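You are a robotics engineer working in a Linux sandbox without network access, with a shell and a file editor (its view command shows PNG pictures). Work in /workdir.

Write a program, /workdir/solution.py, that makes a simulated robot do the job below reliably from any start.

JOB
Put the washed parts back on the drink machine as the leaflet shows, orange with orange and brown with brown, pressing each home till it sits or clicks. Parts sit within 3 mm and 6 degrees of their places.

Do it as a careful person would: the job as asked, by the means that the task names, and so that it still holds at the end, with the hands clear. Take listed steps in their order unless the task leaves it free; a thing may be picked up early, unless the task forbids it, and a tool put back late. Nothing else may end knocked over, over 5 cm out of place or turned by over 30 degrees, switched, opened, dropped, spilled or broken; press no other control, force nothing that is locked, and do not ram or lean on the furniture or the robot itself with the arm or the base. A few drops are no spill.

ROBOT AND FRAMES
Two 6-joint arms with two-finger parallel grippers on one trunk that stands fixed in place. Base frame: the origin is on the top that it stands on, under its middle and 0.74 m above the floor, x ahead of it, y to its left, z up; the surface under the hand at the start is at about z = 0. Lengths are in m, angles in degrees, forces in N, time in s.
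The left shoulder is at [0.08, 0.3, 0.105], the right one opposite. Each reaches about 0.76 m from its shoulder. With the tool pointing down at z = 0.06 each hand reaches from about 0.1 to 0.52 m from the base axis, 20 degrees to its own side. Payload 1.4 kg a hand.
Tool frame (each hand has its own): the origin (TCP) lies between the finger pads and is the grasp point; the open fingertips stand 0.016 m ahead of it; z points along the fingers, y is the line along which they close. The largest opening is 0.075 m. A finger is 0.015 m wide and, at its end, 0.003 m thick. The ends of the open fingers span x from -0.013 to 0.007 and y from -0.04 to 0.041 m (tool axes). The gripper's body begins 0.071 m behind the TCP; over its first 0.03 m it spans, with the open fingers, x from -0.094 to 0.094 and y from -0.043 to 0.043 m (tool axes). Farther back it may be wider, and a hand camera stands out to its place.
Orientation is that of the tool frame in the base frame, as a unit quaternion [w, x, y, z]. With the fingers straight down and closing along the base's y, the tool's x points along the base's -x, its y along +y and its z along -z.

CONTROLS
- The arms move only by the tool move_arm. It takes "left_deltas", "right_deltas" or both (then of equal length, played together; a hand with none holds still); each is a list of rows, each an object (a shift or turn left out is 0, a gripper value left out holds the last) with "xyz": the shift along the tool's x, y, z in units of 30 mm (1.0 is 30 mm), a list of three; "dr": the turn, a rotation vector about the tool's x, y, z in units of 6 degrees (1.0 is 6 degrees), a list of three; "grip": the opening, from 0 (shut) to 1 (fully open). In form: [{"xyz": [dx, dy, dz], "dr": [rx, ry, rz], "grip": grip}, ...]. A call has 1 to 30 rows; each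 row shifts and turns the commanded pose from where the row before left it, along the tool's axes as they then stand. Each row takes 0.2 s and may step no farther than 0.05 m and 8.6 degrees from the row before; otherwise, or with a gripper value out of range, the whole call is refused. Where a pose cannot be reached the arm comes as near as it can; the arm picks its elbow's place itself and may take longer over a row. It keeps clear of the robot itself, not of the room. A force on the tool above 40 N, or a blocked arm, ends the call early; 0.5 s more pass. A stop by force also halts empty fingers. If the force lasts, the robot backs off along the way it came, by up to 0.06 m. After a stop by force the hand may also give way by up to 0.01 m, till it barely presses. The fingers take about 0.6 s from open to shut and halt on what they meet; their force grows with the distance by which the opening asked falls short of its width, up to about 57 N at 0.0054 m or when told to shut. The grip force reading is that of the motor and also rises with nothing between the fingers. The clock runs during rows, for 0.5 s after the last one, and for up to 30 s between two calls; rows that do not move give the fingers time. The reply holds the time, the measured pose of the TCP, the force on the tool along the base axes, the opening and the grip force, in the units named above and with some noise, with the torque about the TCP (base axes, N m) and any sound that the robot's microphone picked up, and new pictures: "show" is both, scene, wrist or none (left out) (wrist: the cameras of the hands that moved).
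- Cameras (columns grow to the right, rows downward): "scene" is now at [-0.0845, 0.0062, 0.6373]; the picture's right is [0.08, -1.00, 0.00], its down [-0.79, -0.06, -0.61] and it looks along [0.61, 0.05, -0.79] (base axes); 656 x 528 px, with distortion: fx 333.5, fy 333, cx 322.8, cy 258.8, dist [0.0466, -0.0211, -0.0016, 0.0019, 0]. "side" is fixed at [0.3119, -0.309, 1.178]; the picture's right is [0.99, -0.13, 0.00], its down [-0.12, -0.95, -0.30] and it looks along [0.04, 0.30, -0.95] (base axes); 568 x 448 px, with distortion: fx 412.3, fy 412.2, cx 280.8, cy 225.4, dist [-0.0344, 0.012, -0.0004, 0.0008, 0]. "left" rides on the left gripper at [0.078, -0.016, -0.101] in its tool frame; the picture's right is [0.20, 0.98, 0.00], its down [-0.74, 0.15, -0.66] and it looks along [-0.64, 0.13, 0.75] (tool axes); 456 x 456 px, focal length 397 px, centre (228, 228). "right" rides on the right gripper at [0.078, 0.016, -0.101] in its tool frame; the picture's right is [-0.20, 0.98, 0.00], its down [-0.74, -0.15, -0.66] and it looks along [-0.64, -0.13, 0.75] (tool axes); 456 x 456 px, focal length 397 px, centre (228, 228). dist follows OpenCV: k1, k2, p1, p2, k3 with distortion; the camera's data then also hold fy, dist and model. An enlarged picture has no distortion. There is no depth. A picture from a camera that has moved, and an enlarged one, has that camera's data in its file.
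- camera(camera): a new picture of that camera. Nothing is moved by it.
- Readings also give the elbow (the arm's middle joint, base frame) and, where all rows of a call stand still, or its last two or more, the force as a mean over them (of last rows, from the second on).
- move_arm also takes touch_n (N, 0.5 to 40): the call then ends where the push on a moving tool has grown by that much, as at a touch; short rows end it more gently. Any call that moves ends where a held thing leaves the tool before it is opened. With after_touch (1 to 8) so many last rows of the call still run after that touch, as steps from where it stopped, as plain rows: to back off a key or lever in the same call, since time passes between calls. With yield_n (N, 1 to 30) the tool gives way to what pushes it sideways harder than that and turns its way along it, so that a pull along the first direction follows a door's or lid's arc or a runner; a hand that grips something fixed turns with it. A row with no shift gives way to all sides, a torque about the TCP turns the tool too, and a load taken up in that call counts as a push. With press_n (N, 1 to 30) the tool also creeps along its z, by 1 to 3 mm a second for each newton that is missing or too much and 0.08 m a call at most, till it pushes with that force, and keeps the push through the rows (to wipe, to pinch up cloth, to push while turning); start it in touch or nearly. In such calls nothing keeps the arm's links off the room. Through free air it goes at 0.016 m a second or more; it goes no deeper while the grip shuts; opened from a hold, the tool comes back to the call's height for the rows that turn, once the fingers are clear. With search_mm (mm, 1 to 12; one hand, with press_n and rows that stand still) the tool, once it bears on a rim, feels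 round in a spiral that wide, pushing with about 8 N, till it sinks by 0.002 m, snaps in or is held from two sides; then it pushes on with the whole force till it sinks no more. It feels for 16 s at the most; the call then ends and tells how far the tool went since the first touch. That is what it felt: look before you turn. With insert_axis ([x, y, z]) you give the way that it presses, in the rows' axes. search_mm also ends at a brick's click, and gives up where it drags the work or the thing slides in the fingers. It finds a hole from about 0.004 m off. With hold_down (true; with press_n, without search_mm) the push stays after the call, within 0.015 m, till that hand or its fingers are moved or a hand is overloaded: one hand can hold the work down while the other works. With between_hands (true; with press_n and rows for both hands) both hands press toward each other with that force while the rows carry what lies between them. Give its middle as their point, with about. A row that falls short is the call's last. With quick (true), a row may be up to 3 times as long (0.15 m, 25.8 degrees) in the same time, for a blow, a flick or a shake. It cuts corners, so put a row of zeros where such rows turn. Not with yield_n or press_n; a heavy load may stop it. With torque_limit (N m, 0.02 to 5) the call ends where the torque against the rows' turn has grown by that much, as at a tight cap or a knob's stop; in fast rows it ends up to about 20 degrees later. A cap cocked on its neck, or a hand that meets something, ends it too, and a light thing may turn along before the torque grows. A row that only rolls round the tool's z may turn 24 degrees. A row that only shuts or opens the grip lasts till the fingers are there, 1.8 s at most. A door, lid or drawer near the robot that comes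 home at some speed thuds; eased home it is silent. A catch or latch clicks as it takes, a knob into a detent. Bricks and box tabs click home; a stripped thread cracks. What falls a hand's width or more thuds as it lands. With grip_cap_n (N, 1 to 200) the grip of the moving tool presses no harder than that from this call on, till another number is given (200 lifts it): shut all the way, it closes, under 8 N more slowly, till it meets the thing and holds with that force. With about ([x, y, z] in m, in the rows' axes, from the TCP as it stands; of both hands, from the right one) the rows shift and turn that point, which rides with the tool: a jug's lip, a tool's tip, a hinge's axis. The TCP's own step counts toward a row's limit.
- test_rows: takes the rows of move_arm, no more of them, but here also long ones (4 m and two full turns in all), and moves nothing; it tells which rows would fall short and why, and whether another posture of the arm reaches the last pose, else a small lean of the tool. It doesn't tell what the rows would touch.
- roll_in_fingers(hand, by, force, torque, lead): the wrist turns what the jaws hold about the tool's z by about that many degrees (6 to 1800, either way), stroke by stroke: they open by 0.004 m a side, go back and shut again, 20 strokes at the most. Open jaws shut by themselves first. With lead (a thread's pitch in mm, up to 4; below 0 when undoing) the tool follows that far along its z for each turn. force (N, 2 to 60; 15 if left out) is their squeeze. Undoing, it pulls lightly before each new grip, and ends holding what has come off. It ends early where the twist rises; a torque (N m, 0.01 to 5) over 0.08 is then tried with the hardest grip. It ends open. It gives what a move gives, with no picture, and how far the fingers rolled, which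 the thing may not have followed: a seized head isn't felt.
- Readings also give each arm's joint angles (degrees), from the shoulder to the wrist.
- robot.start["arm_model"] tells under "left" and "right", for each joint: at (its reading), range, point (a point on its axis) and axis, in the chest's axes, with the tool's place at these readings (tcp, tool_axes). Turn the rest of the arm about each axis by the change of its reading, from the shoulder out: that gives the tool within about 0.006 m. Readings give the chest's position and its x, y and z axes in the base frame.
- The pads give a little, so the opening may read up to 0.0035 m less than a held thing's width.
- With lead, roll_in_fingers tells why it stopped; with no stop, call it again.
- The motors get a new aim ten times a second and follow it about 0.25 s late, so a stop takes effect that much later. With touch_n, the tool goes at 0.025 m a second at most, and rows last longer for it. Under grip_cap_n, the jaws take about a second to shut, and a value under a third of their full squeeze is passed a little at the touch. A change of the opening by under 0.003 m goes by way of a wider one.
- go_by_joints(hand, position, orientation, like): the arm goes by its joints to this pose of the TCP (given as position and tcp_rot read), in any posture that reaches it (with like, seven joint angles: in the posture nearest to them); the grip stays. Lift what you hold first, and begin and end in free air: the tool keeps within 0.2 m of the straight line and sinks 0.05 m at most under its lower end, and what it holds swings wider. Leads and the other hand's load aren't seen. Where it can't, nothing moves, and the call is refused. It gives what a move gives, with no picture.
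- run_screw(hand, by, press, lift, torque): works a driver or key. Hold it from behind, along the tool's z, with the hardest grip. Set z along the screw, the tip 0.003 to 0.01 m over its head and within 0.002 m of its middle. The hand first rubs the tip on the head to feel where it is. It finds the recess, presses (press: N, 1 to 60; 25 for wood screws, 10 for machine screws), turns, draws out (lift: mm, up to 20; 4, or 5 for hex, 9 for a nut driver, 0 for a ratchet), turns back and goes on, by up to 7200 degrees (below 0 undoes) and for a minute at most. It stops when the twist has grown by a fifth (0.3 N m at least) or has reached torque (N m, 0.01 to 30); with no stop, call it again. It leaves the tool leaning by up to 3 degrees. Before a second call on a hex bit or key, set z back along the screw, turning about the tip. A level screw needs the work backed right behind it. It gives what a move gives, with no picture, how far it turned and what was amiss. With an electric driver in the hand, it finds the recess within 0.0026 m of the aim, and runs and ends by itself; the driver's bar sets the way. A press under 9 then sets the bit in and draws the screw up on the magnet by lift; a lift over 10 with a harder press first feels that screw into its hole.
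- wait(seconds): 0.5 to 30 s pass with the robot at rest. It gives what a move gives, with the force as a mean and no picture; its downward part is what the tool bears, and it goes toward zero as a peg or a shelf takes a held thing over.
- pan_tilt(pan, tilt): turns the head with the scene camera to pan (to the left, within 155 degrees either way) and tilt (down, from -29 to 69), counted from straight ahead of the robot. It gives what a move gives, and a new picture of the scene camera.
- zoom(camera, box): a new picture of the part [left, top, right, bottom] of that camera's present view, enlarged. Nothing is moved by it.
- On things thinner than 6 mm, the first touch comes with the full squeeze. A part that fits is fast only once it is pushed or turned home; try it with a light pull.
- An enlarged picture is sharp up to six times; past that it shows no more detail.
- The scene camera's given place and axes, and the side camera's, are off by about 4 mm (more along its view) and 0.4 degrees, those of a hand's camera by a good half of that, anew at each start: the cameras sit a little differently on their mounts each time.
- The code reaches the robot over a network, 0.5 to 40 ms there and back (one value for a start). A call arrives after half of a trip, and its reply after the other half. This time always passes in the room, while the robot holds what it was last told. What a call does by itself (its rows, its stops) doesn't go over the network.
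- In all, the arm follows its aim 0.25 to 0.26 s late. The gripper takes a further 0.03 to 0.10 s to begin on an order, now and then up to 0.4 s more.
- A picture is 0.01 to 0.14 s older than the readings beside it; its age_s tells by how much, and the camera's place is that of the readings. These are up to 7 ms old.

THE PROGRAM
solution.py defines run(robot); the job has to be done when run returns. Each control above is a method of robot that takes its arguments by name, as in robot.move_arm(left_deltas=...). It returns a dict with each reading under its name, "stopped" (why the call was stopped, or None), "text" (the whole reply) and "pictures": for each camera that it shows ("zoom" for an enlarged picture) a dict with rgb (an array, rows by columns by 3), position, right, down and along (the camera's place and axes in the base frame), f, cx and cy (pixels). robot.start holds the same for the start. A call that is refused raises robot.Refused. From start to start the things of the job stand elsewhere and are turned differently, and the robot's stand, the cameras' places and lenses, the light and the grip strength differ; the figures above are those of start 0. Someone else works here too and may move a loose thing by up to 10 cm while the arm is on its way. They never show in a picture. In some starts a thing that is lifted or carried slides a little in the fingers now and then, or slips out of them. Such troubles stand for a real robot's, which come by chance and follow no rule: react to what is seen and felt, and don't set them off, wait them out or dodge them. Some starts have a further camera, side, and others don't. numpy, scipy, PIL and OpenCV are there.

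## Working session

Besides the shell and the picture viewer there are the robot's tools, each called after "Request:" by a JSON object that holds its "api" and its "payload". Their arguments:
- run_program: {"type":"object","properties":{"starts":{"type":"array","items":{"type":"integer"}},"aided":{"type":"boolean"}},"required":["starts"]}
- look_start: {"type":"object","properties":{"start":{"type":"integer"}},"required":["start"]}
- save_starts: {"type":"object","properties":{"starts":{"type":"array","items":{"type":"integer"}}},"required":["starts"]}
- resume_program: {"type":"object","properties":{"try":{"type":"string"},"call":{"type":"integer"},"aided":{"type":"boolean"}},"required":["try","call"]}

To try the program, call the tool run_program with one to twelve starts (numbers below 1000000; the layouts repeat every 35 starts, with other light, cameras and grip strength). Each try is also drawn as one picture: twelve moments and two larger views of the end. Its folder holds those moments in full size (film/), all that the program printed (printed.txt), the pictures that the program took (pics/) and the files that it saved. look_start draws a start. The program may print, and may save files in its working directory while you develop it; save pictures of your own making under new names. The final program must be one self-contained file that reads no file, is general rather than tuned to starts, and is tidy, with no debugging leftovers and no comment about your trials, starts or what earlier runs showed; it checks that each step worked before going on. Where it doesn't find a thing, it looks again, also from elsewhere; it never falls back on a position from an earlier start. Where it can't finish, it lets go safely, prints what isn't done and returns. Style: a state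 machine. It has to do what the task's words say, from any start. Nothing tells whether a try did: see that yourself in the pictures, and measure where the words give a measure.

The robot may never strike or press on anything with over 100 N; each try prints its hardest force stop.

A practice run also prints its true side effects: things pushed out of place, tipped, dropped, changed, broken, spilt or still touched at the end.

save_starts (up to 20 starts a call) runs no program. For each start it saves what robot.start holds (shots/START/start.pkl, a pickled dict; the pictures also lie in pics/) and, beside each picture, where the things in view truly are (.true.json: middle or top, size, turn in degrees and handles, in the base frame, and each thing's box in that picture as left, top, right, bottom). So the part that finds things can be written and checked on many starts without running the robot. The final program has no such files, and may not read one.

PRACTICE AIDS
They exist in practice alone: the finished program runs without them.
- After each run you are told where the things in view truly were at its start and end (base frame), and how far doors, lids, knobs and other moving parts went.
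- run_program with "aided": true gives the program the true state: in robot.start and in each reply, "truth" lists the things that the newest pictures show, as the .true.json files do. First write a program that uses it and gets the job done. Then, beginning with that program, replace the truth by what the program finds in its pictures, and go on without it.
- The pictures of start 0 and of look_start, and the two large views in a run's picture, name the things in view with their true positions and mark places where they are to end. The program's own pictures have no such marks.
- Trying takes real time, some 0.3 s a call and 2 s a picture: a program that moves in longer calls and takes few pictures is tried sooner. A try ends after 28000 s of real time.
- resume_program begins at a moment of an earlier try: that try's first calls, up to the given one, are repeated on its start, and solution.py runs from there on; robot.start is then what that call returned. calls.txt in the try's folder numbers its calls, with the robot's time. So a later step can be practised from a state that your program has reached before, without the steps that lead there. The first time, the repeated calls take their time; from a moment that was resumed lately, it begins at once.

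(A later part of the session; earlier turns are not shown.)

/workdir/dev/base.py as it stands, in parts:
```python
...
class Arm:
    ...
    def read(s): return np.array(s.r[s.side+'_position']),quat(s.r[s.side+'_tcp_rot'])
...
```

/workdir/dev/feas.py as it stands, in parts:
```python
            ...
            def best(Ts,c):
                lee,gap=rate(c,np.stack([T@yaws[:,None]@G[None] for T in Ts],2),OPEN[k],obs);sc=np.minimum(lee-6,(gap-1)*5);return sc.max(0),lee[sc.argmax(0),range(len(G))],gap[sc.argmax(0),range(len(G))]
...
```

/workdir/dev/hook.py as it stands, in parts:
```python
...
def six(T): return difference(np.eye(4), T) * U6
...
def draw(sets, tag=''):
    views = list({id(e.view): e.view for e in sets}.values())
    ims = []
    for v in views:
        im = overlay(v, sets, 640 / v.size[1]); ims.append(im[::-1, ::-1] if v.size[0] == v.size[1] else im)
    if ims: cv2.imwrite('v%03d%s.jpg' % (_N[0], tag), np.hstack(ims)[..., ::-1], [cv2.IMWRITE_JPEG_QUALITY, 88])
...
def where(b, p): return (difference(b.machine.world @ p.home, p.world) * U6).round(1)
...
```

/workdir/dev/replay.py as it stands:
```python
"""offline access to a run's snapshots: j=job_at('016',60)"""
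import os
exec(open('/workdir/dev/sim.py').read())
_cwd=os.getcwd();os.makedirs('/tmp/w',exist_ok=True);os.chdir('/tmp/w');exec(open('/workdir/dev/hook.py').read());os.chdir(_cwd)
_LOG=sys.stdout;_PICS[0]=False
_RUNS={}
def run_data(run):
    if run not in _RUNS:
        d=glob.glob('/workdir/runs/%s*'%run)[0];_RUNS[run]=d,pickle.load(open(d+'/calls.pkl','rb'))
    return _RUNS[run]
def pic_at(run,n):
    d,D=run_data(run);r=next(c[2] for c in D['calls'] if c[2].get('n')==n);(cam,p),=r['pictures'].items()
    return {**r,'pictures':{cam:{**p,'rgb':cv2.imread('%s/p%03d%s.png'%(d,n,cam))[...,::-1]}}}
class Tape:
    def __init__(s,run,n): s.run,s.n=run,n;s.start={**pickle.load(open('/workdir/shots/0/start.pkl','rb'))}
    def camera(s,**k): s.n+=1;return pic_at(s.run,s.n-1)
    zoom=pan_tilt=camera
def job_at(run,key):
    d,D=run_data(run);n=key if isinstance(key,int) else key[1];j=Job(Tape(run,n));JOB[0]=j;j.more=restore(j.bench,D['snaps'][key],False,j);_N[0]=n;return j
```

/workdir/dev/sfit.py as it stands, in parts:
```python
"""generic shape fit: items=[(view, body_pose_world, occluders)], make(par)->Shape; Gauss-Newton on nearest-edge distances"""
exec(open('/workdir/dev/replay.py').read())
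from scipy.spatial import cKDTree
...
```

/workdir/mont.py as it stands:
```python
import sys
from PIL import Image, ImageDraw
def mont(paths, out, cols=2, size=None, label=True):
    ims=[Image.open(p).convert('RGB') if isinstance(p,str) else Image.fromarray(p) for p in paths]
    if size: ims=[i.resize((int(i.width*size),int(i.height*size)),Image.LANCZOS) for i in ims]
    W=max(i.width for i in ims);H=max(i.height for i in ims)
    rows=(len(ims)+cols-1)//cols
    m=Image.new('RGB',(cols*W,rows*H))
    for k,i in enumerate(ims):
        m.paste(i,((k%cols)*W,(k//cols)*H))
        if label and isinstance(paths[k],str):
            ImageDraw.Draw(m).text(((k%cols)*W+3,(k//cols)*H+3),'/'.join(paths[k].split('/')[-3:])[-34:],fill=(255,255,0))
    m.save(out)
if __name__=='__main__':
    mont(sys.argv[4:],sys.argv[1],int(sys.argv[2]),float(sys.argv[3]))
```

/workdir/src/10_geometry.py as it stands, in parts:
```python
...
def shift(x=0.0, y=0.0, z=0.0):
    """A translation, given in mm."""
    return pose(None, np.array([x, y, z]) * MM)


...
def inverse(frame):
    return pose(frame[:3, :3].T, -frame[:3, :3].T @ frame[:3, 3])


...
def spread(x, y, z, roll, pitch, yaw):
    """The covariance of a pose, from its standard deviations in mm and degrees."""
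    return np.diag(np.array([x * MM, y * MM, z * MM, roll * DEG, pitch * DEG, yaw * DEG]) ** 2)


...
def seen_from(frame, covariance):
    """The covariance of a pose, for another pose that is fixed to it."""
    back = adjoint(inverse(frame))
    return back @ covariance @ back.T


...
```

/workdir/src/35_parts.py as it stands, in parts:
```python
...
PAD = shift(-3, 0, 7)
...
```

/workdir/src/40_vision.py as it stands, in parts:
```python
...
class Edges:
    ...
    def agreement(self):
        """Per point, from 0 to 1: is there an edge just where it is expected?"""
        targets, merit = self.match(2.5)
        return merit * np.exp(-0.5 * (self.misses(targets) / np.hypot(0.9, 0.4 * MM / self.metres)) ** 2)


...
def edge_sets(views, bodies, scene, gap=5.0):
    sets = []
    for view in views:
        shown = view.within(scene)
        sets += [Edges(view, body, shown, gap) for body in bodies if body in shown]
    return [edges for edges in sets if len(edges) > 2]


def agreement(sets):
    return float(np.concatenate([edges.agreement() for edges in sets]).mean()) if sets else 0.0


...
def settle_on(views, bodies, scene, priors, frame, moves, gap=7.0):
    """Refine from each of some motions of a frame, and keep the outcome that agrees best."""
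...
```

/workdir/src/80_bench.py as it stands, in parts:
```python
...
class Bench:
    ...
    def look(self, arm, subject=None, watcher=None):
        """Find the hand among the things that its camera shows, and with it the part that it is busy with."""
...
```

```bash
cd /workdir && cat > /tmp/t.py <<'E'
exec(open('/workdir/dev/replay.py').read())
for run,n in (('023_start3',30),('023_start1',30)):
    j=job_at(run,('pre',n));b=j.bench;m=j.more;a=b.arms[m['side']];p=b.parts[m['subject']];b.look(a,p,b.arms[-a.side] if m['helped'] else None)
    h=a.hand.local;s0=p.local;best=(0,);views=b.views
    for dy,dz in product((0,4,8,12,16),(-3,0,3,6)):
        a.hand.local=shift(0,dy,dz)@h;p.local=s0
        pri={a.hand:(a.hand.local,spread(4,4,4,1,1,1)),p:(s0,seen_from(inverse(PAD)@p.local,spread(2,.7,2,1,2,1)))}
        sc=settle_on(views,b.things,b.scene,pri,a.hand,[np.eye(4)],7);sets=edge_sets(views,[p],b.scene,5)
        print(dy,dz,'%.3f'%sc,where(b,p),['%.2f/%d'%(agreement([e]),len(e)) for e in sets],six(inverse(h)@a.hand.local).round(1))
        if sc>best[0]: best=sc,a.hand.local,p.local
    a.hand.local,p.local=best[1:]
    draw(edge_sets(views,b.things+a.fingers,b.scene,5));os.rename('v%03d.jpg'%_N[0],'/tmp/%s.jpg'%run)
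E
OMP_NUM_THREADS=1 python3 /tmp/t.py 2>&1 | cut -c1-150 | grep -v delta; python3 mont.py /tmp/a.jpg 1 0.9 /tmp/023_start3.jpg /tmp/023_start1.jpg
```

```text
[30 3s]   in hand 0.49 False [0. 0. 0. 0. 0. 0.]
[30 3s]   look l+ 0.65 hand [ 2.1 -2.3  2.3 -0.   0.5 -0.2] subj 0.46 [-0.7  0.3  1.9  1.2  0.5  0.3] AT [-126.8    3.9    1.4    2.1    0.9    0.6] 3
0 -3 0.571 [-126.7    4.     0.9    2.2    0.6    0.5] ['0.57/341', '0.50/378', '0.32/149'] [ 0.1  0.   1.  -0.3  0.   0. ]
0 0 0.573 [-126.8    3.9    1.     2.2    0.6    0.5] ['0.56/343', '0.50/383', '0.33/145'] [ 0.3 -0.1  0.5 -0.3  0.1  0. ]
0 3 0.579 [-126.9    6.7    1.4    1.2    0.6    0.2] ['0.57/345', '0.49/380', '0.44/146'] [ 1.8 -0.6 -1.5 -0.1  0.2  0.1]
0 6 0.507 [-128.4    5.8    6.4    2.7    0.7    0.7] ['0.57/344', '0.39/384', '0.44/147'] [ 0.1 -1.4 -4.2 -0.2  0.1 -0. ]
4 -3 0.545 [-126.     9.3   -1.9    2.8    0.6    0.5] ['0.56/349', '0.51/377', '0.48/144'] [ 7.6  0.7  2.7  0.2 -1.3  0.7]
4 0 0.580 [-126.8    8.3    0.6    1.3    0.5    0. ] ['0.57/342', '0.48/375', '0.42/145'] [ 4.  -0.7 -1.3 -0.2  0.   0.4]
4 3 0.570 [-128.2    8.2    5.2    2.8    0.8    0.6] ['0.56/345', '0.40/380', '0.48/146'] [ 2.6 -1.3 -3.8  0.2  0.4  0.1]
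4 6 0.509 [-128.1    7.9    5.4    2.8    0.6    0.6] ['0.56/344', '0.41/377', '0.50/145'] [ 3.1 -1.3 -3.9 -0.1 -0.3  0.3]
8 -3 0.518 [-126.4    9.9   -0.3    1.5    1.1    0.7] ['0.57/343', '0.49/367', '0.44/145'] [ 5.2  0.9 -0.6  0.3 -0.3 -0.5]
8 0 0.596 [-126.9    9.1    1.1    0.8    0.7   -0. ] ['0.56/346', '0.51/376', '0.50/144'] [ 4.4 -0.9 -3.1  0.1  0.1  0.3]
8 3 0.560 [-128.     9.2    4.8    2.9    0.8    0.6] ['0.56/345', '0.40/376', '0.42/145'] [ 4.3 -1.3 -3.9  0.2  0.2  0.2]
8 6 0.447 [-128.2   12.8    6.4    3.2    0.3    1.1] ['0.56/350', '0.22/371', '0.33/147'] [ 7.7 -0.8 -5.5 -0.3 -0.8 -0. ]
12 -3 0.529 [-125.9   15.1   -1.8    1.3    0.6    0.3] ['0.58/341', '0.56/371', '0.33/145'] [11.2  0.7 -1.1 -0.1 -0.4  0.1]
12 0 0.498 [-126.9   15.2    1.8    3.4    0.6    0.9] ['0.56/349', '0.43/371', '0.35/147'] [11.8  0.2 -2.2 -0.  -0.7  0.2]
12 3 0.470 [-127.8   15.2    4.2    1.8    0.9    0.5] ['0.56/346', '0.19/370', '0.34/146'] [ 9.4 -1.1 -6.5  0.2  0.   0.2]
12 6 0.448 [-128.4   16.2    6.6    2.3    0.6    0.7] ['0.56/344', '0.20/370', '0.38/146'] [ 9.3 -1.5 -8.  -0.3  0.3 -0. ]
16 -3 0.512 [-125.2   19.1   -3.8    1.6    0.6    0.5] ['0.57/343', '0.56/362', '0.38/145'] [15.   1.6  0.  -0.2  0.2 -0.2]
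16 0 0.467 [-126.7   17.2    1.4    3.2    0.3    0.8] ['0.56/352', '0.28/367', '0.35/149'] [13.8  0.2 -2.7 -0.2 -0.6  0.4]
16 3 0.463 [-128.3   16.4    5.8    2.8    0.9    0.8] ['0.56/343', '0.21/366', '0.37/145'] [10.5 -1.3 -7.3  0.2  0.   0.1]
16 6 0.436 [-128.9   17.1    7.3    1.7    1.6    1.1] ['0.57/346', '0.18/363', '0.35/147'] [  8.8  -0.9 -10.    0.4  -0.   -1.1]
[30 14s]   in hand 0.48 False [0. 0. 0. 0. 0. 0.]
[30 14s]   look l+ 0.63 hand [ 2.7 -0.3 -0.4 -0.3  0.   0.2] subj 0.47 [-0.2 -1.2  0.5  1.1  0.7 -0. ] AT [-123.3    2.6    2.4    1.2    0.4   -0.2] 
0 -3 0.537 [-123.1    2.8    1.9    1.2   -0.    -0.1] ['0.58/344', '0.40/415', '0.36/145'] [-0.3  0.   1.6 -0.3  0.   0.1]
0 0 0.543 [-123.3    2.7    2.1    1.1    0.5   -0.3] ['0.56/341', '0.44/418', '0.39/142'] [ 0.6 -0.1 -0.2  0.1 -0.1  0.1]
0 3 0.503 [-123.6    2.5    3.5    0.3    0.5   -0.4] ['0.57/341', '0.27/425', '0.39/143'] [-1.5 -0.6 -2.3 -0.   0.6 -0.2]
0 6 0.500 [-125.4    0.8   10.7    2.5    0.3    0.6] ['0.56/342', '0.41/416', '0.38/141'] [-4.2 -1.3 -4.9 -0.  -0.3 -0.4]
4 -3 0.532 [-122.9    4.5    1.1    1.3    0.3   -0.3] ['0.56/344', '0.43/412', '0.33/142'] [ 2.6  0.2  1.4 -0.  -0.4  0.3]
4 0 0.550 [-123.2    2.7    2.1    1.1    0.5   -0.2] ['0.56/341', '0.43/417', '0.40/144'] [ 0.3  0.   0.2  0.1 -0.2  0. ]
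4 3 0.522 [-123.7    6.9    4.3    1.1    0.3   -0.3] ['0.58/344', '0.33/413', '0.31/143'] [ 3.  -0.8 -2.5 -0.1  0.3  0.3]
4 6 0.523 [-125.1    8.5    9.3    1.7    0.1   -0.1] ['0.57/347', '0.51/409', '0.37/145'] [ 3.4 -1.7 -6.4  0.1 -0.7  0.2]
8 -3 0.482 [-123.    10.9   -1.9    1.7   -1.    -0.1] ['0.55/348', '0.32/411', '0.30/176'] [11.  -0.3  2.7 -1.2 -0.5  0.6]
8 0 0.520 [-122.4   12.8   -0.6    0.5    0.    -0.8] ['0.57/340', '0.39/409', '0.41/143'] [11.7  0.  -0.9 -0.2 -0.6  0.8]
8 3 0.548 [-124.6   10.9    7.8    2.2   -0.    -0.1] ['0.56/348', '0.43/407', '0.43/142'] [ 5.7 -1.7 -5.4 -0.2  0.8  0.5]
8 6 0.527 [-124.8   11.     8.2    1.9    0.3    0.1] ['0.55/347', '0.53/408', '0.41/141'] [ 7.4 -1.2 -7.3  0.3 -0.9 -0.1]
12 -3 0.483 [-124.    13.    -0.7    0.5    0.4    0.1] ['0.56/340', '0.33/403', '0.34/149'] [11.  -0.7 -1.1 -0.2 -0.4 -0.2]
12 0 0.501 [-123.3   12.6    3.     0.5    0.3   -0.4] ['0.56/348', '0.31/410', '0.40/143'] [ 8.7 -0.5 -4.   0.1 -0.1  0.3]
12 3 0.568 [-124.7   11.5    8.     2.     0.1   -0.2] ['0.56/347', '0.55/405', '0.37/144'] [ 6.1 -1.8 -6.2 -0.1  0.8  0.4]
12 6 0.511 [-124.6   12.6    7.5    2.     0.    -0.2] ['0.55/337', '0.55/412', '0.32/148'] [ 9.1 -1.5 -7.6 -0.7  0.3 -0.1]
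16 -3 0.439 [-123.8   20.3   -2.4   -0.1    0.4   -0. ] ['0.56/339', '0.30/396', '0.19/149'] [17.1 -0.6 -2.1 -0.3  0.  -0.5]
16 0 0.542 [-124.    17.8    5.1    2.4    0.1   -0.2] ['0.56/343', '0.58/399', '0.26/144'] [14.5 -0.8 -5.3  0.  -0.2  0.4]
16 3 0.541 [-124.    17.8    5.1    2.4   -0.    -0.3] ['0.55/344', '0.58/397', '0.26/145'] [15.  -1.  -5.7 -0.1 -0.1  0.6]
16 6 0.476 [-124.3   19.8    7.4    0.4    0.2   -0.2] ['0.56/337', '0.37/407', '0.27/150'] [ 14.3  -1.5 -11.9  -0.9   1.   -0.5]
```

```bash
cd /workdir && ./lr 023_start2 75 191 | grep -v '== align\|== enter'; ./lr 023_start2 518 613 | grep -v '== '
```

```text
75 look l+ 0.71 hand [-0.2 0.3 0.2 0 -0.1 0 ] subj 0.72 [-0.4 -0.2 0.4 0.1 -0.1 0.1] AT [-0.4 -0.2 0.4 0.1 -0.1 0.1]
75 == check pan
75 inspect 0.72 0.72 False AT [-0.4 -0.2 0.4 0.1 -0.1 0.1]
75 == plan grille
75 == pick grille grasp right 9.2 [-5 0 24 0 165 0] [100 120 0 0 0 90]
77 look r 0.47 hand [-2.2 -1.8 -1.4 -0.3 -1.1 0.2] subj 0.44 [0 -1 0 0 0 -0.6]
77 == search grille
80 search grille 0.55 [2.8 -1.1 -2.5 0 -0.1 0.7]
81 search right canister 0.71 [0.4 -0.3 -0.3 0 0 0.1]
81 == plan grille
81 == pick grille grasp right 9.6 [-5 0 24 0 165 0] [100 120 0 0 0 90]
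83 look r 0.42 hand [0 0.7 -0.4 -0.2 -0.1 -0.2] subj 0.38 [-0.5 -0.4 0.6 0 0 -0.6]
86 look r 0.51 hand [-0.2 -0.1 -0.2 0.1 -0.1 -0.1] subj 0.48 [0 0.5 0 -0.3 0 1.4]
88 in hand 0.42 False [0 0 0 0 0 0]
88 look r 0.66 hand [-1.1 0.7 -0.1 -0.1 -0.1 0 ] subj 0.42 [-0.5 -0.5 0.1 0.4 -0.8 -1 ]
88 == set_down grille
89 route 7
92 look r 0.56 hand [4.1 -1.8 2.9 0.1 1 -0.2] subj 0.41 [-0.2 -0.4 -0.1 0.4 -0.4 0.2]
95 look r 0.52 hand [0.7 -0.4 -0.1 0.3 0.1 0.1] subj 0.51 [-0.6 -0.1 0 0.1 -0.5 0 ]
97 == plan grille
97 == pick grille grasp right 3.9 [-40 0 23 0 135 0] False
99 look r 0.57 hand [3.5 1.7 -1.8 -0.2 0.6 -0.1] subj 0.57 [-3.9 0.7 0 0 0 -0.5]
102 look r 0.61 hand [1.1 1.2 -1.2 -0.1 0.1 -0.1] subj 0.66 [0 -0.6 0 -0.1 0 -0.1]
104 look r 0.55 hand [-0.3 -0.2 0.4 0 0 0 ] subj 0.56 [0 -0.4 -0.1 -0.1 -0.1 0 ]
104 == carry grille
106 look l 0.63 hand [0 0.1 -0.5 0 -0.1 0 ]
110 look r+ 0.63 hand [-0.7 5.4 -1.9 -1.2 0.2 -0.9] subj 0.51 [1.6 -0.2 -0.6 0 0.2 -1 ] AT [-1.5 7 29.8 0.3 -8.4 0.9]
117 look r+ 0.65 hand [2.1 -5.5 2.6 0.4 -0.2 0.1] subj 0.54 [0.4 -0.2 -0.4 0.2 0 0.7] AT [2.8 -5.9 13.8 -0.1 -10.1 0.4]
121 look r+ 0.62 hand [0.3 -1.3 0.3 0.1 -0.1 0.1] subj 0.56 [0.2 0.2 0.1 0.2 0.2 0.4] AT [2 -1.4 16.6 0.3 -9.9 0.1]
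128 look r+ 0.68 hand [-2.5 -1.6 0.8 0.2 0.1 0.2] subj 0.52 [-2.4 0.1 0.5 -0.1 0.5 -0.3] AT [1.5 -2.4 17.6 -0.1 -9.4 -0.7]
130 felt: short by 4.2
133 look r+ 0.73 hand [-0.9 0.4 1.3 0.2 -0.2 0.2] subj 0.50 [-3.3 0.5 -0.6 0.4 1.8 0.2] AT [3.3 2.5 13.2 0.9 -10.1 -0.1]
140 look r+ 0.72 hand [0.2 -0.4 0.9 0.1 -0.1 0.1] subj 0.51 [-0.8 -0.2 -0.1 0 0.7 0.1] AT [0.9 1 18.6 0.3 -9.6 -0.2]
147 look r+ 0.72 hand [-0.1 0 0.4 0.1 -0.1 0 ] subj 0.52 [-0.6 0.1 -0.6 -0.1 1.2 0.1] AT [1.1 1.3 18.7 0 -8.9 0.2]
152 look r+ 0.73 hand [-0.3 0.3 0.2 0 -0.1 0.1] subj 0.53 [0.1 0.1 -0.6 -0.2 0.8 0.1] AT [2.9 0.9 17.7 0 -9.4 0 ]
154 felt: short by 4.2
157 look r+ 0.73 hand [-0.3 0 0.1 0 0 0 ] subj 0.53 [-0.5 -0.4 0 0.2 -0.5 0 ] AT [3.5 3.2 14 1.2 -11.7 -0.5]
163 look r+ 0.73 hand [0 0.5 -0.1 0 -0.1 0.1] subj 0.54 [0.4 0.4 -0.2 0 0.9 0 ] AT [1.7 1.2 17.3 0 -9.3 -0.1]
167 look r+ 0.73 hand [0.1 -0.2 0.2 0.1 0 -0.1] subj 0.54 [-0.5 -0.3 -0.2 0 0.3 -0.1] AT [1.3 -0.6 16.2 0.1 -9.3 0.1]
169 felt: short by 2.7
172 look r+ 0.72 hand [-0.5 0.3 -0.1 0 0 0.1] subj 0.53 [-0.8 -0.2 -0.2 0.3 -0.1 -0.1] AT [3.4 2.6 12.6 2.1 -11.4 -0.8]
177 look r+ 0.73 hand [0.4 -0.6 0.6 0.1 0 -0.1] subj 0.53 [0.2 0 -0.2 -0.2 0.6 0.1] AT [2.3 -0.2 17.3 -0.2 -9.5 -0.1]
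179 felt: short by 4.1
182 look r+ 0.72 hand [-0.4 0.2 -0.1 0 0 0.1] subj 0.53 [-0.4 -0.5 -0.2 0 -0.1 -0.2] AT [3.2 2.7 13.8 1.5 -11.1 -0.4]
186 look r+ 0.72 hand [0.2 -0.2 0.3 0.1 0 -0.1] subj 0.54 [0.7 0.6 -0.2 0 0.7 0 ] AT [2.2 0 17.1 0.5 -9.1 0 ]
188 felt: short by 4.1
191 look r+ 0.72 hand [-0.3 0.2 0 0 0 0.1] subj 0.52 [-0.8 -0.5 0 0 -0.3 0 ] AT [3.1 2 13.8 1.2 -11.5 -0.6]
191 TROUBLE Trouble('it does not go in') ['enter']
191 == recover grille
518 look r+ 0.75 hand [-0.8 -0.5 -0.2 0 0 0.1] subj 0.74 [-0.3 0 -0.3 0.1 0.6 0.1] AT [-0.3 0 -0.3 0.1 0.6 0.1]
518 inspect 0.74 0.75 False AT [-0.3 0 -0.3 0.1 0.6 0.1]
520 look l 0.74 hand [0.7 0.7 0.1 -0.1 0 0.2] subj 0.57 [-0.6 -0.2 0 0 0 -0.3]
523 look l 0.68 hand [-0.4 0.3 -0.4 0 -0.1 -0.1] subj 0.68 [0.3 -0.5 0.2 0.3 -0.1 -0.6]
525 look l 0.75 hand [0.3 0.5 0.2 -0.1 0 0 ] subj 0.74 [0 0 0.1 0 -0.1 0.4] AT [33.7 142.3 -142.6 0.4 0.4 1.2]
527 look r 0.61 hand [0.8 0.4 -0.8 -0.1 0 0 ]
531 look l+ 0.7 hand [0.7 0 0 -0.1 0 0.1] subj 0.75 [0.6 0.2 -0.4 0.1 0.1 -0.2] AT [-153.8 1.1 -3.8 1 0.5 -0.8]
537 look l+ 0.71 hand [-0.5 0.3 0.1 0 -0.1 -0.2] subj 0.71 [0.2 -0.3 -0.1 0 -0.1 -0.2] AT [-139.2 0.9 -0.1 -0.1 0 0 ]
538 felt: short by 0.9
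541 look l+ 0.71 hand [0.5 -0.2 -0.1 0 0 0.2] subj 0.73 [-0.1 -0.4 0.2 -0.1 -0.3 -0.4] AT [-132.5 -0.4 0.8 -0.1 -0.3 -0.4]
546 look l+ 0.69 hand [-0.3 0.4 0.1 -0.1 0 -0.1] subj 0.78 [-0.2 0.6 1 0 -0.7 0.7] AT [-69.3 -1.1 3.1 -0.3 -1.2 1 ]
551 look l+ 0.69 hand [0.1 0.1 -0.2 0 0 0 ] subj 0.36 [0.2 -0.4 0.1 0 0.1 -0.2] AT [-69.1 -1.4 3.2 -0.3 -1.1 0.8]
555 look l+ 0.69 hand [0.1 0.6 -1 0.1 0 -0.2] subj 0.18 [-0.1 -0.1 0 0 0 -0.1] AT [-69.1 -1.5 3.2 -0.3 -1.1 0.7]
559  l 23 F [0.1, -0.5, -0.9] w 0.0/39 heard: pop
565 look l+ 0.67 hand [0.1 -0.9 0.4 0.1 0 0.1] subj 0.27 [0.4 0.3 -0.9 0 -0.6 0.1] AT [0.4 0.3 -0.9 0 -0.6 0.1]
565 inspect 0.27 0.26 False AT [0.4 0.3 -0.9 0 -0.6 0.1]
567 look r 0.74 hand [-1.9 -1.5 -0.2 0.3 -0.2 0.2] subj 0.67 [-0.2 -0.5 0 0 0 -0.8]
570 look r 0.71 hand [0.1 0.7 0 -0.1 0.1 -0.1] subj 0.51 [-0.1 0.3 0 -0.1 -0.1 0.1]
572 look r 0.73 hand [0.5 0 0.2 0 0.1 0 ] subj 0.74 [0 0 0.1 -0.1 -0.6 0.3]
574 look l 0.65 hand [0.1 0.6 -0.5 -0.2 -0.1 -0.2]
578 look r+ 0.64 hand [-0.4 -1.9 0.9 0.4 0.1 0.2] subj 0.72 [0 -0.7 -0.5 -0.2 0.6 -0.2] AT [-151.6 -4.6 -4.6 -1.2 1.2 -0.4]
585 look r+ 0.66 hand [-0.6 -0.5 0 0 -0.1 0.1] subj 0.70 [0.1 0.3 -0.1 0.1 0.1 0.3] AT [-138.2 1.3 1 0.2 -0.1 0.2]
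589 look r+ 0.66 hand [0.4 0 -0.1 0 0 -0.1] subj 0.70 [-0.1 -0.4 -0.3 -0.1 0.4 -0.3] AT [-141 -0.9 0 0 0.6 -0.2]
593 look r+ 0.66 hand [-0.5 -0.2 0.1 0 0 0.1] subj 0.67 [-0.2 -0.2 -0.1 0 0.2 -0.2] AT [-141 -0.9 -0.1 -0.2 -0.2 -0.2]
594 felt: short by -0.9
597 look r+ 0.67 hand [0.5 0.4 -0.4 -0.1 0 -0.2] subj 0.69 [0.3 -0.2 0.2 0 -0.2 -0.2] AT [-130.4 -1.5 -0.6 0 0.1 -0.4]
602 look r+ 0.67 hand [-0.2 0.1 0 0 0 0.1] subj 0.80 [0 0 0.2 0 0.6 0.1] AT [-60.6 -0.8 2.7 0.5 -0.7 -1.4]
607 look r+ 0.66 hand [-0.7 -0.7 0.1 0.1 -0.1 0.1] subj 0.35 [-0.2 0.1 -0.3 0 -0.1 0.2] AT [-60.7 -0.7 2.3 0.5 -0.8 -1.2]
611 look r+ 0.64 hand [0.4 -0.8 -0.3 0 0.1 0.1] subj 0.14 [0 -0.1 0.1 0 -0.1 0 ] AT [-60.8 -0.8 2.4 0.5 -0.9 -1.2]
613  r 22 F [-0.9, -0.1, 0.1] w 0.0/0 heard: pop stops so far: 1, the hardest at 40 N stopped in row 21 (right hand): the force on the
613 TROUBLE Trouble('stopped in row 21 (right hand): the force on the tool passed its limit at 40 N (the readings are from after the stop); th
```

```bash
cd /workdir && python3 mont.py /tmp/a.jpg 1 0.9 runs/023_start2/v182.jpg runs/023_start2/v555.jpg runs/023_start2/v565.jpg; ./lr 023_start2 556 562 all;  ./lr 023_start2 611 613 all; ./lr 023_start4 385 418 all | tail -22
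```

```text
556  l 8 F [0.3, -2.7, 1.7] w 0.0/39
557  l 8 F [2.3, 0.7, -0.6] w 0.0/39
558  l 8 F [-1.0, -2.2, 1.0] w 0.0/39
559  l 23 F [0.1, -0.5, -0.9] w 0.0/39 heard: pop
560  l 2 F [-0.4, 2.0, -2.2] w 0.0/38
561  l 6 F [-1.2, 0.0, -1.5] w 0.0/39
562  l 4 F [-0.7, 0.3, -2.5] w 0.0/39
611 look r+ 0.64 hand [0.4 -0.8 -0.3 0 0.1 0.1] subj 0.14 [0 -0.1 0.1 0 -0.1 0 ] AT [-60.8 -0.8 2.4 0.5 -0.9 -1.2]
612  r 8 F [1.0, -0.5, 0.1] w 0.0/40
613  r 22 F [-0.9, -0.1, 0.1] w 0.0/0 heard: pop stops so far: 1, the hardest at 40 N stopped in row 21 (right hand): the force on the
613 TROUBLE Trouble('stopped in row 21 (right hand): the force on the tool passed its limit at 40 N (the readings are from after the stop); th
613 == recover right auger
395  r 2 F [-0.4, -1.2, -3.1] w 14.1/61
398 look r+ 0.69 hand [-1 -1.3 0.6 0.3 -0.1 0.2] subj 0.72 [0.2 -0.2 0.8 0 -0.7 0 ] AT [-64.9 -1.5 1.2 0.4 -1.7 -1.2]
398 == release right auger
399  r 2 F [0.9, 1.8, 1.6] w 29.1/0
400  r 6 F [-1.6, -3.1, -4.6] w 29.1/0
403 look r+ 0.69 hand [-0.3 0 0 0 0 0.1] subj 0.47 [-0.2 0.4 -0.8 0 -0.5 0.2] AT [-65.1 -1.1 0.5 0.4 -2.1 -1 ]
403 == shove right auger
404  r 10 F [-0.8, 4.8, 2.9] w 0.0/45
407 look r+ 0.7 hand [0.4 0.3 -0.4 -0.1 0 0 ] subj 0.71 [0.3 0.7 -1.3 0 -0.2 0.8] AT [-64.7 -0.4 -0.8 0.4 -2.4 -0.2]
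408  r 8 F [0.2, 1.8, 0.2] w 0.0/46
409  r 8 F [1.6, -1.7, -3.1] w 0.0/46
410  r 8 F [-0.4, 1.6, 1.2] w 0.0/46
411  r 8 F [0.3, 1.5, 1.5] w 0.0/45
412  r 22 F [-0.7, -1.7, -2.9] w 0.0/45 heard: pop
413  r 2 F [1.8, 1.5, 0.5] w 0.0/46
414  r 6 F [1.6, 3.5, 1.1] w 0.0/46
415  r 4 F [-0.2, -0.3, -2.3] w 0.0/46
418 look r+ 0.67 hand [-0.2 -0.1 0.7 0 0 0 ] subj 0.58 [-0.8 0 0.6 0 0 0.3] AT [-0.8 0 0.6 0 0 0.3]
418 == check right auger
418 inspect 0.58 0.75 True AT [0.1 -0.6 2.9 -0.7 -2.1 0.9]
418 == plan left chute
418 == pick left chute grasp left 2.7 [-14 0 42 0 140 0] False
```

View /tmp/a.jpg

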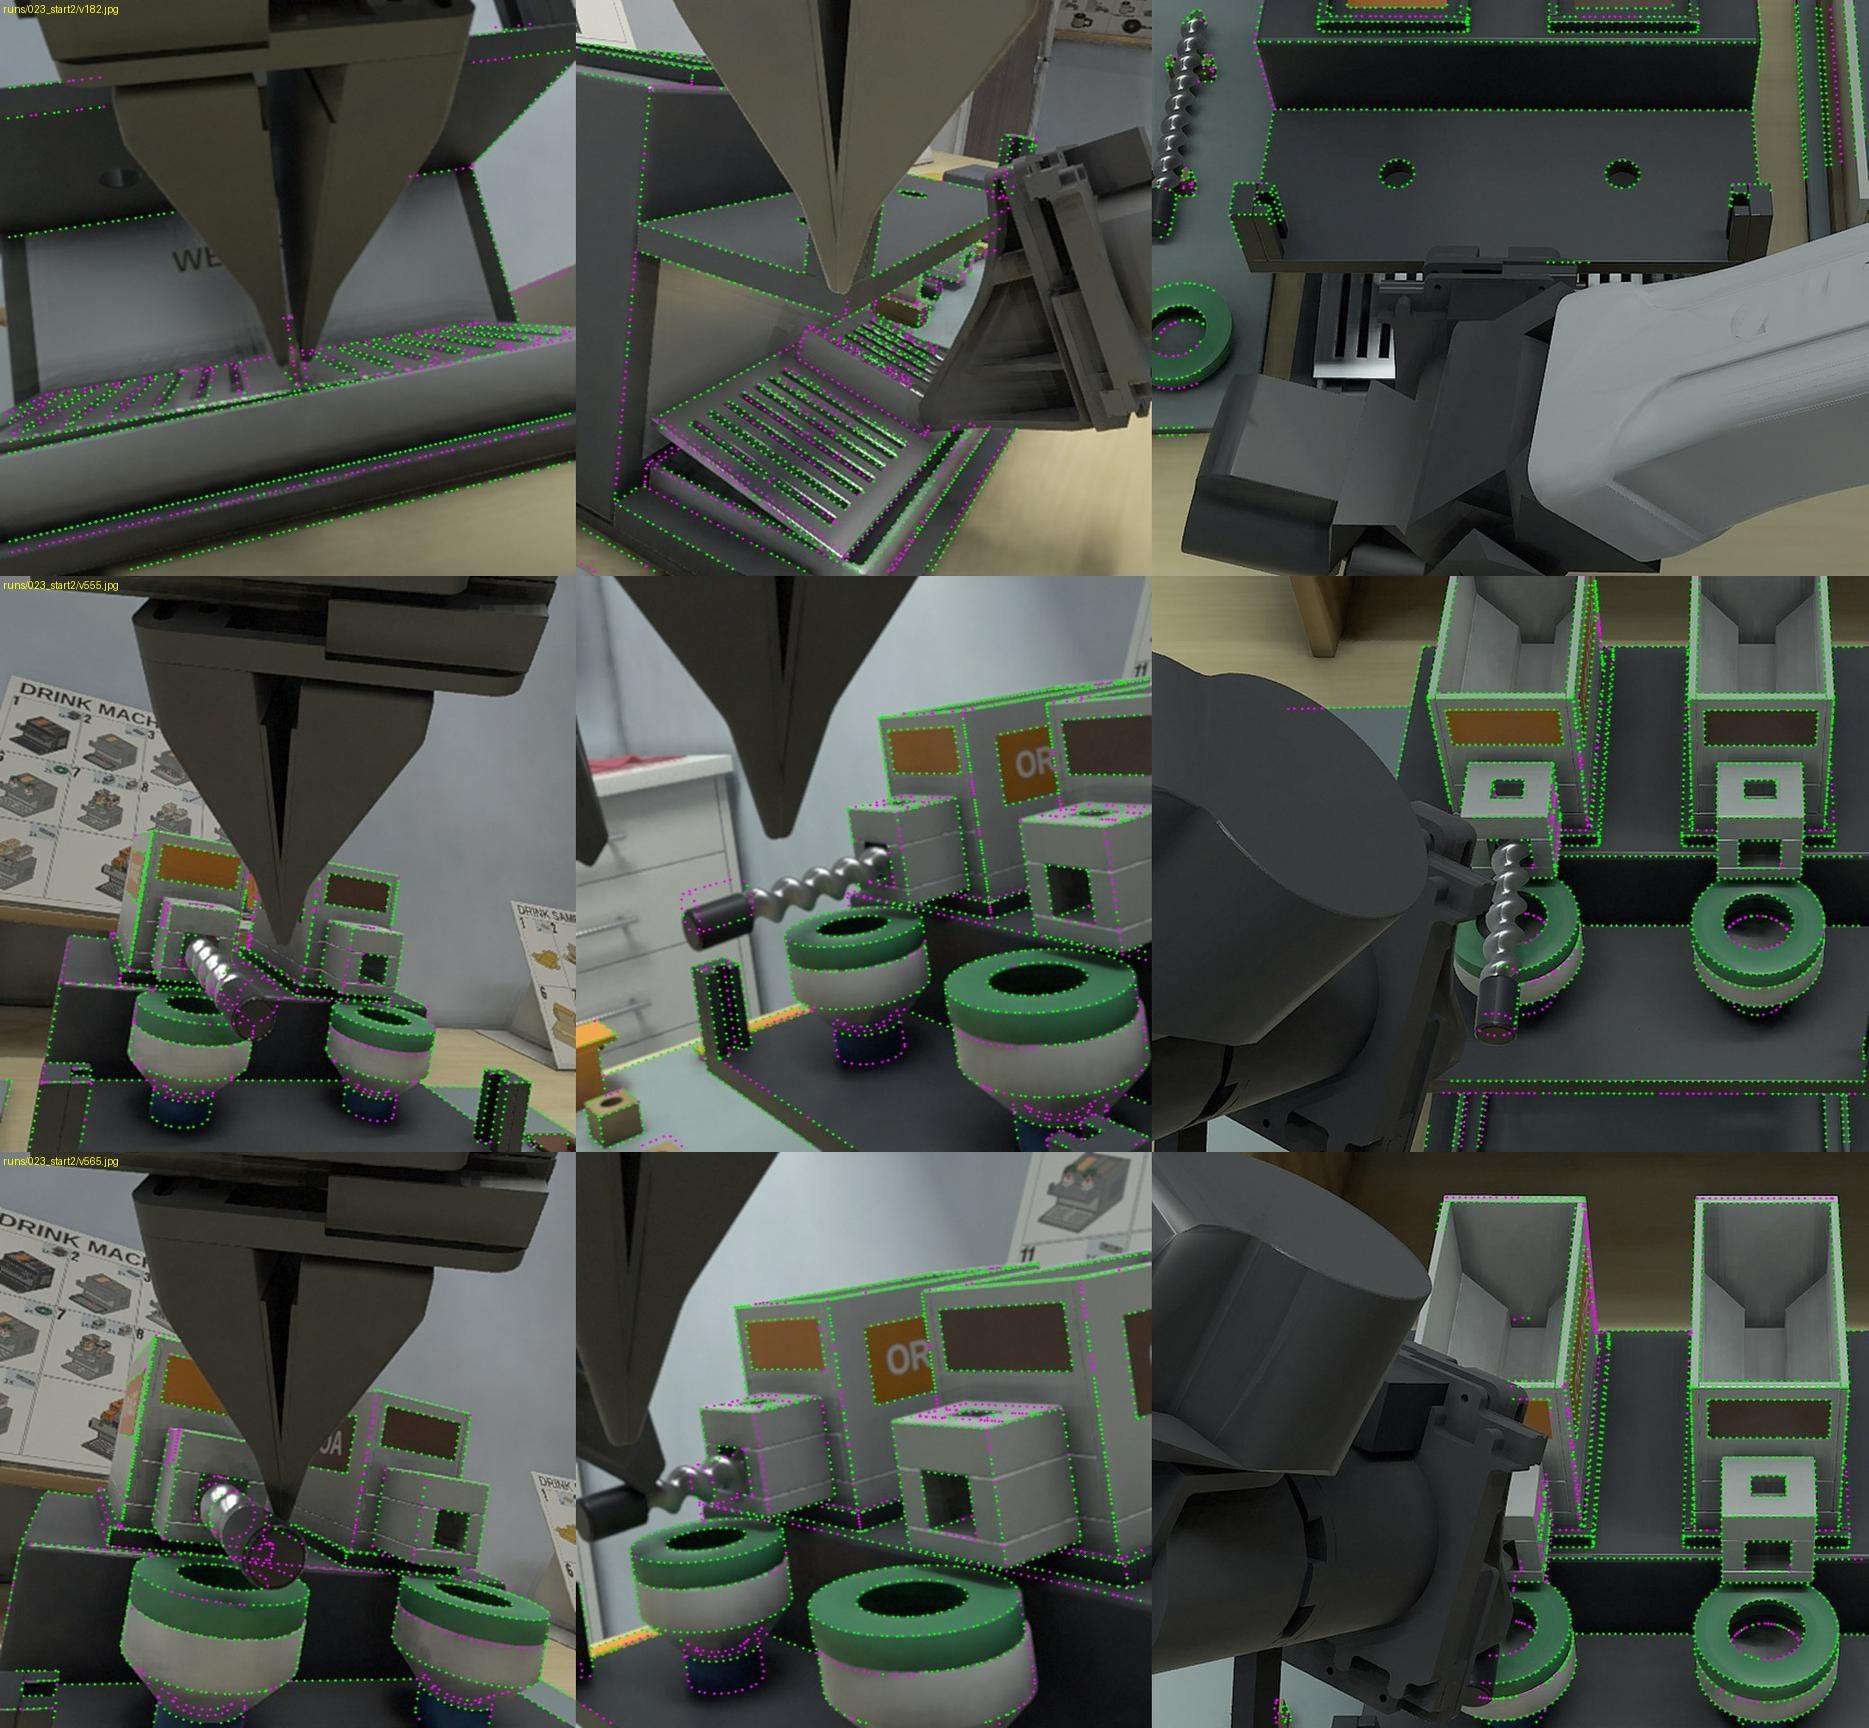

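```bash
cd /workdir; for r in 023_start2 023_start3 023_start4 021 018; do echo -n "$r: "; ./lg $r all | awk '/== /{s=$4" "$5" "$6} /heard/{match($0,/heard: [a-z, ]*/); printf "%s=%s; ", s, substr($0,RSTART+7,RLENGTH-7)}'; echo; done; ./lr 023_start2 1078 1197 | grep -v '== al\|== en' | tail -42; ./lr 023_start3 705 743 | grep -v '== al\|== en'
```

```text
023_start2: press left nozzle=snap; press right nozzle=snap; press left canister=snap; press right canister=snap; shove left auger=pop; shove right auger=pop stops so far; recover right auger=snap stops so far; align left chute=snap stops so far; align left chute=pop stops so far; enter left chute=pop stops so far; align left chute=snap stops so far; enter left chute=pop stops so far; align left chute=snap stops so far; enter left chute=pop stops so far; enter left chute=snap stops so far; align left chute=snap stops so far; enter left chute=pop stops so far; align left chute=snap stops so far; enter left chute=pop stops so far; align left chute=snap stops so far; align left chute=pop stops so far; align left chute=snap stops so far; enter left chute=pop stops so far; align left chute=snap stops so far; press right chute=snap, pop stops so far; enter right lid=snap stops so far; 
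023_start3: press left nozzle=snap; press right nozzle=snap; press left canister=snap; carry right canister=pop; press right canister=snap; shove right auger=pop stops so far; pick left chute=thud stops so far; press right chute=snap stops so far; release panel =thud stops so far; 
023_start4: carry pan =thud; press left nozzle=snap; press right nozzle=snap; press left canister=snap; press right canister=snap; shove right auger=pop; press left chute=snap, pop; press right chute=snap; align left lid=snap; press right lid=snap, snap; 
021: press left chute=snap; align left lid=snap; press left lid=snap; 
018: shove left auger=pop; 
1159 == check right lid
1159 inspect 0.24 0.65 True AT [-3 -5.1 5.4 -0.5 0 0.3]
1159 == plan panel
1159 == pick panel grasp left 4.2 [-92 0 55 0 130 0] False
1160  r 24 F [-0.3, -2.3, 1.9] w 28.7/0 stops so far: 1, the hardest at 40 N
1161  l 21 F [1.0, 2.6, 0.4] w 15.1/0 stops so far: 1, the hardest at 40 N
1162 look l 0.65 hand [5 0.8 -1.3 0.1 -0.3 0.2] subj 0.53 [-0.4 0.4 0 0 0 0.1]
1163  l 6 F [-0.3, -1.8, 2.0] w 15.1/0 stops so far: 1, the hardest at 40 N
1164  l 2 F [0.4, -1.9, 2.2] w 4.1/52 stops so far: 1, the hardest at 40 N
1165 look l 0.66 hand [1.7 -0.9 -0.1 0.3 0 0.2] subj 0.59 [0.1 -0.4 0 0.3 0 -0.2]
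1166  l 6 F [-0.6, 0.1, -2.8] w 4.1/52 stops so far: 1, the hardest at 40 N
1167 look l 0.69 hand [1.5 -0.7 -0.4 0.2 0 0 ] subj 0.67 [0.6 0.2 0.9 0.1 -0.5 0.4]
1167 == carry panel
1168  r 4 F [0.0, 1.0, -1.7] w 28.7/0 stops so far: 1, the hardest at 40 N
1168 route 5
1169  l 30 F [-1.8, 0.1, -2.7] w 4.1/52 stops so far: 1, the hardest at 40 N
1170  r 24 F [-0.7, -1.4, -0.3] w 0.0/40 stops so far: 1, the hardest at 40 N
1171 look r 0.51 hand [0.2 0.1 0.1 -0.1 0 0 ]
1172  l 4 F [-0.8, -0.9, -2.3] w 4.1/52 stops so far: 1, the hardest at 40 N
1175 look l+ 0.59 hand [0.8 3.1 0.4 -0.3 0.3 -0.3] subj 0.80 [-1.5 -0.6 0.2 -0.2 0.9 -0.2] AT [-3.3 3.6 46.7 -0.3 1.6 0.6]
1176  l 8 F [-1.2, -0.8, -0.6] w 4.1/52 stops so far: 1, the hardest at 40 N
1177  l 8 F [-0.2, -1.9, 0.4] w 4.1/51 stops so far: 1, the hardest at 40 N
1178  l 8 F [0.0, -1.3, -0.7] w 4.1/52 stops so far: 1, the hardest at 40 N
1181 look l+ 0.59 hand [-0.2 -0.3 0.7 0.1 0 0 ] subj 0.79 [-0.5 -0.1 0.3 -0.1 0.1 0.1] AT [0.3 -0.3 37.6 -0.1 0.2 0 ]
1182  l 4 F [4.3, 0.3, 4.3] w 4.1/52 stops so far: 1, the hardest at 40 N
1182 felt: short by -0.1
1185 look l+ 0.59 hand [-0.2 0 0.3 0 0 0 ] subj 0.82 [0 -0.1 -0.1 0.1 -0.1 -0.2] AT [-0.6 0.9 28.3 -0.1 0.1 0.1]
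1185 == press panel
1186  l 17 F [2.2, 0.2, 2.2] w 4.1/52 stops so far: 1, the hardest at 40 N
1187  l 2 F [1.2, -0.6, 1.4] w 4.1/52 stops so far: 1, the hardest at 40 N
1190 look l+ 0.59 hand [-0.4 0.1 0.1 0 0 -0.1] subj 0.75 [-0.5 0.7 0.3 1 0.2 0 ] AT [-1 0.6 0.5 0.6 0.3 0.2]
1190 == release panel
1191  l 2 F [0.8, -1.0, 0.2] w 15.0/0 stops so far: 1, the hardest at 40 N
1192  l 6 F [1.1, 0.8, 0.0] w 15.0/0 stops so far: 1, the hardest at 40 N
1195 look l+ 0.61 hand [-0.1 0.8 -0.2 -0.1 0 -0.1] subj 0.82 [-0.7 1 0.1 1.5 0.1 0.1] AT [-0.7 1 0.1 1.5 0.1 0.1]
1195 == check panel
1195 inspect 0.82 0.82 False AT [-0.7 1 0.1 1.5 0.1 0.1]
1195 == plan 
1195 == finish 
1196  l 27 F [-0.7, -1.4, -0.3] w 15.0/0 stops so far: 1, the hardest at 40 N
1197  r 24 F [-0.8, -0.9, 1.7] w 0.0/40 stops so far: 1, the hardest at 40 N
1197 END
705  r 6 F [-1.8, 1.2, -2.5] w 28.6/0 stops so far: 3, the hardest at 46 N
705 SKIPPED ['right lid']
705 == plan panel
705 == pick panel grasp left 4.1 [-92 0 55 0 130 0] False
706  l 22 F [2.3, -1.3, 0.5] w 15.0/0 stops so far: 3, the hardest at 46 N
707 look l 0.61 hand [1.7 -0.3 1.4 0 0.2 0 ] subj 0.64 [-0.2 0.1 0 0 0 0.2]
708  l 6 F [0.3, -0.4, 1.5] w 15.0/0 stops so far: 3, the hardest at 46 N
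709  l 2 F [-0.4, 1.8, 2.3] w 3.6/56 stops so far: 3, the hardest at 46 N
710 look l 0.65 hand [-0.8 0.3 0 0 0 0.1] subj 0.64 [0.1 -0.3 0 0.3 0 -0.1]
711  l 6 F [1.4, -2.9, -2.3] w 3.6/56 stops so far: 3, the hardest at 46 N
712 look l 0.64 hand [0.5 0.4 0.9 -0.1 0 -0.1] subj 0.71 [-0.2 0.2 -0.3 0.2 0.2 0.2]
712 == carry panel
713  r 14 F [-0.1, 0.7, -3.5] w 28.6/0 stops so far: 3, the hardest at 46 N
714  l 29 F [1.0, -0.7, -0.1] w 3.6/56 stops so far: 3, the hardest at 46 N
715  r 24 F [-0.1, -1.4, -2.1] w 0.1/43 stops so far: 3, the hardest at 46 N
716 look r 0.48 hand [0.1 -0.6 -1.1 -0.1 0 0 ]
717  l 4 F [1.7, 0.1, 3.1] w 3.6/56 stops so far: 3, the hardest at 46 N
720 look l+ 0.48 hand [0.3 0 -0.7 -0.1 0.1 0 ] subj 0.77 [0.6 -0.9 0.3 -0.3 0.3 -0.4] AT [-0.1 -0.7 49.8 -0.3 0.7 -0.1]
721  l 8 F [1.2, 0.3, -0.2] w 3.6/56 stops so far: 3, the hardest at 46 N
722  l 8 F [1.7, -0.3, -1.3] w 3.6/56 stops so far: 3, the hardest at 46 N
723  l 8 F [2.5, 0.8, 1.7] w 3.6/56 stops so far: 3, the hardest at 46 N
726 look l+ 0.49 hand [0.4 0.1 0 0 0 -0.1] subj 0.78 [0.2 -0.1 0.3 0.1 0.1 0 ] AT [-0.1 -0.3 38 0 0.3 0.1]
727  l 4 F [4.5, -1.6, 4.8] w 3.6/55 stops so far: 3, the hardest at 46 N
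728  l 24 F [0.2, 2.2, 1.3] w 3.6/57 stops so far: 3, the hardest at 46 N
728 felt: short by 1.7
731 look l+ 0.48 hand [0 0.3 0 0 0 -0.1] subj 0.77 [-0.6 -0.5 0.2 0 -0.2 -0.2] AT [-1.3 -11.2 30.6 -2 -0.7 -0.4]
731 == press panel
732  l 17 F [0.0, 0.7, 0.7] w 3.6/56 stops so far: 3, the hardest at 46 N
733  l 2 F [-0.9, -1.2, -1.1] w 3.6/56 stops so far: 3, the hardest at 46 N
736 look l+ 0.5 hand [0.1 0.7 0.3 0 0 0.1] subj 0.79 [-0.5 0.5 -0.4 0 0.2 0.4] AT [-7.7 -12.5 -10.2 -3.2 2.2 0.5]
736 == release panel
737  l 2 F [-2.2, 0.1, -1.4] w 14.8/0 heard: thud stops so far: 3, the hardest at 46 N
738  l 6 F [-1.5, -0.1, -3.0] w 14.8/0 stops so far: 3, the hardest at 46 N
741 look l+ 0.43 hand [-0.3 0.3 0.4 0.1 0 0 ] subj 0.12 [1 0.7 -0.7 0.4 0.1 0.1] AT [1 0.7 -0.7 0.4 0.1 0.1]
741 == check panel
741 inspect 0.12 0.14 False AT [1 0.7 -0.7 0.4 0.1 0.1]
741 == plan 
741 == finish 
742  l 27 F [1.1, 0.9, -0.3] w 14.8/0 stops so far: 3, the hardest at 46 N
743  r 24 F [0.5, -1.5, 2.4] w 0.1/43 stops so far: 3, the hardest at 46 N
743 END
```

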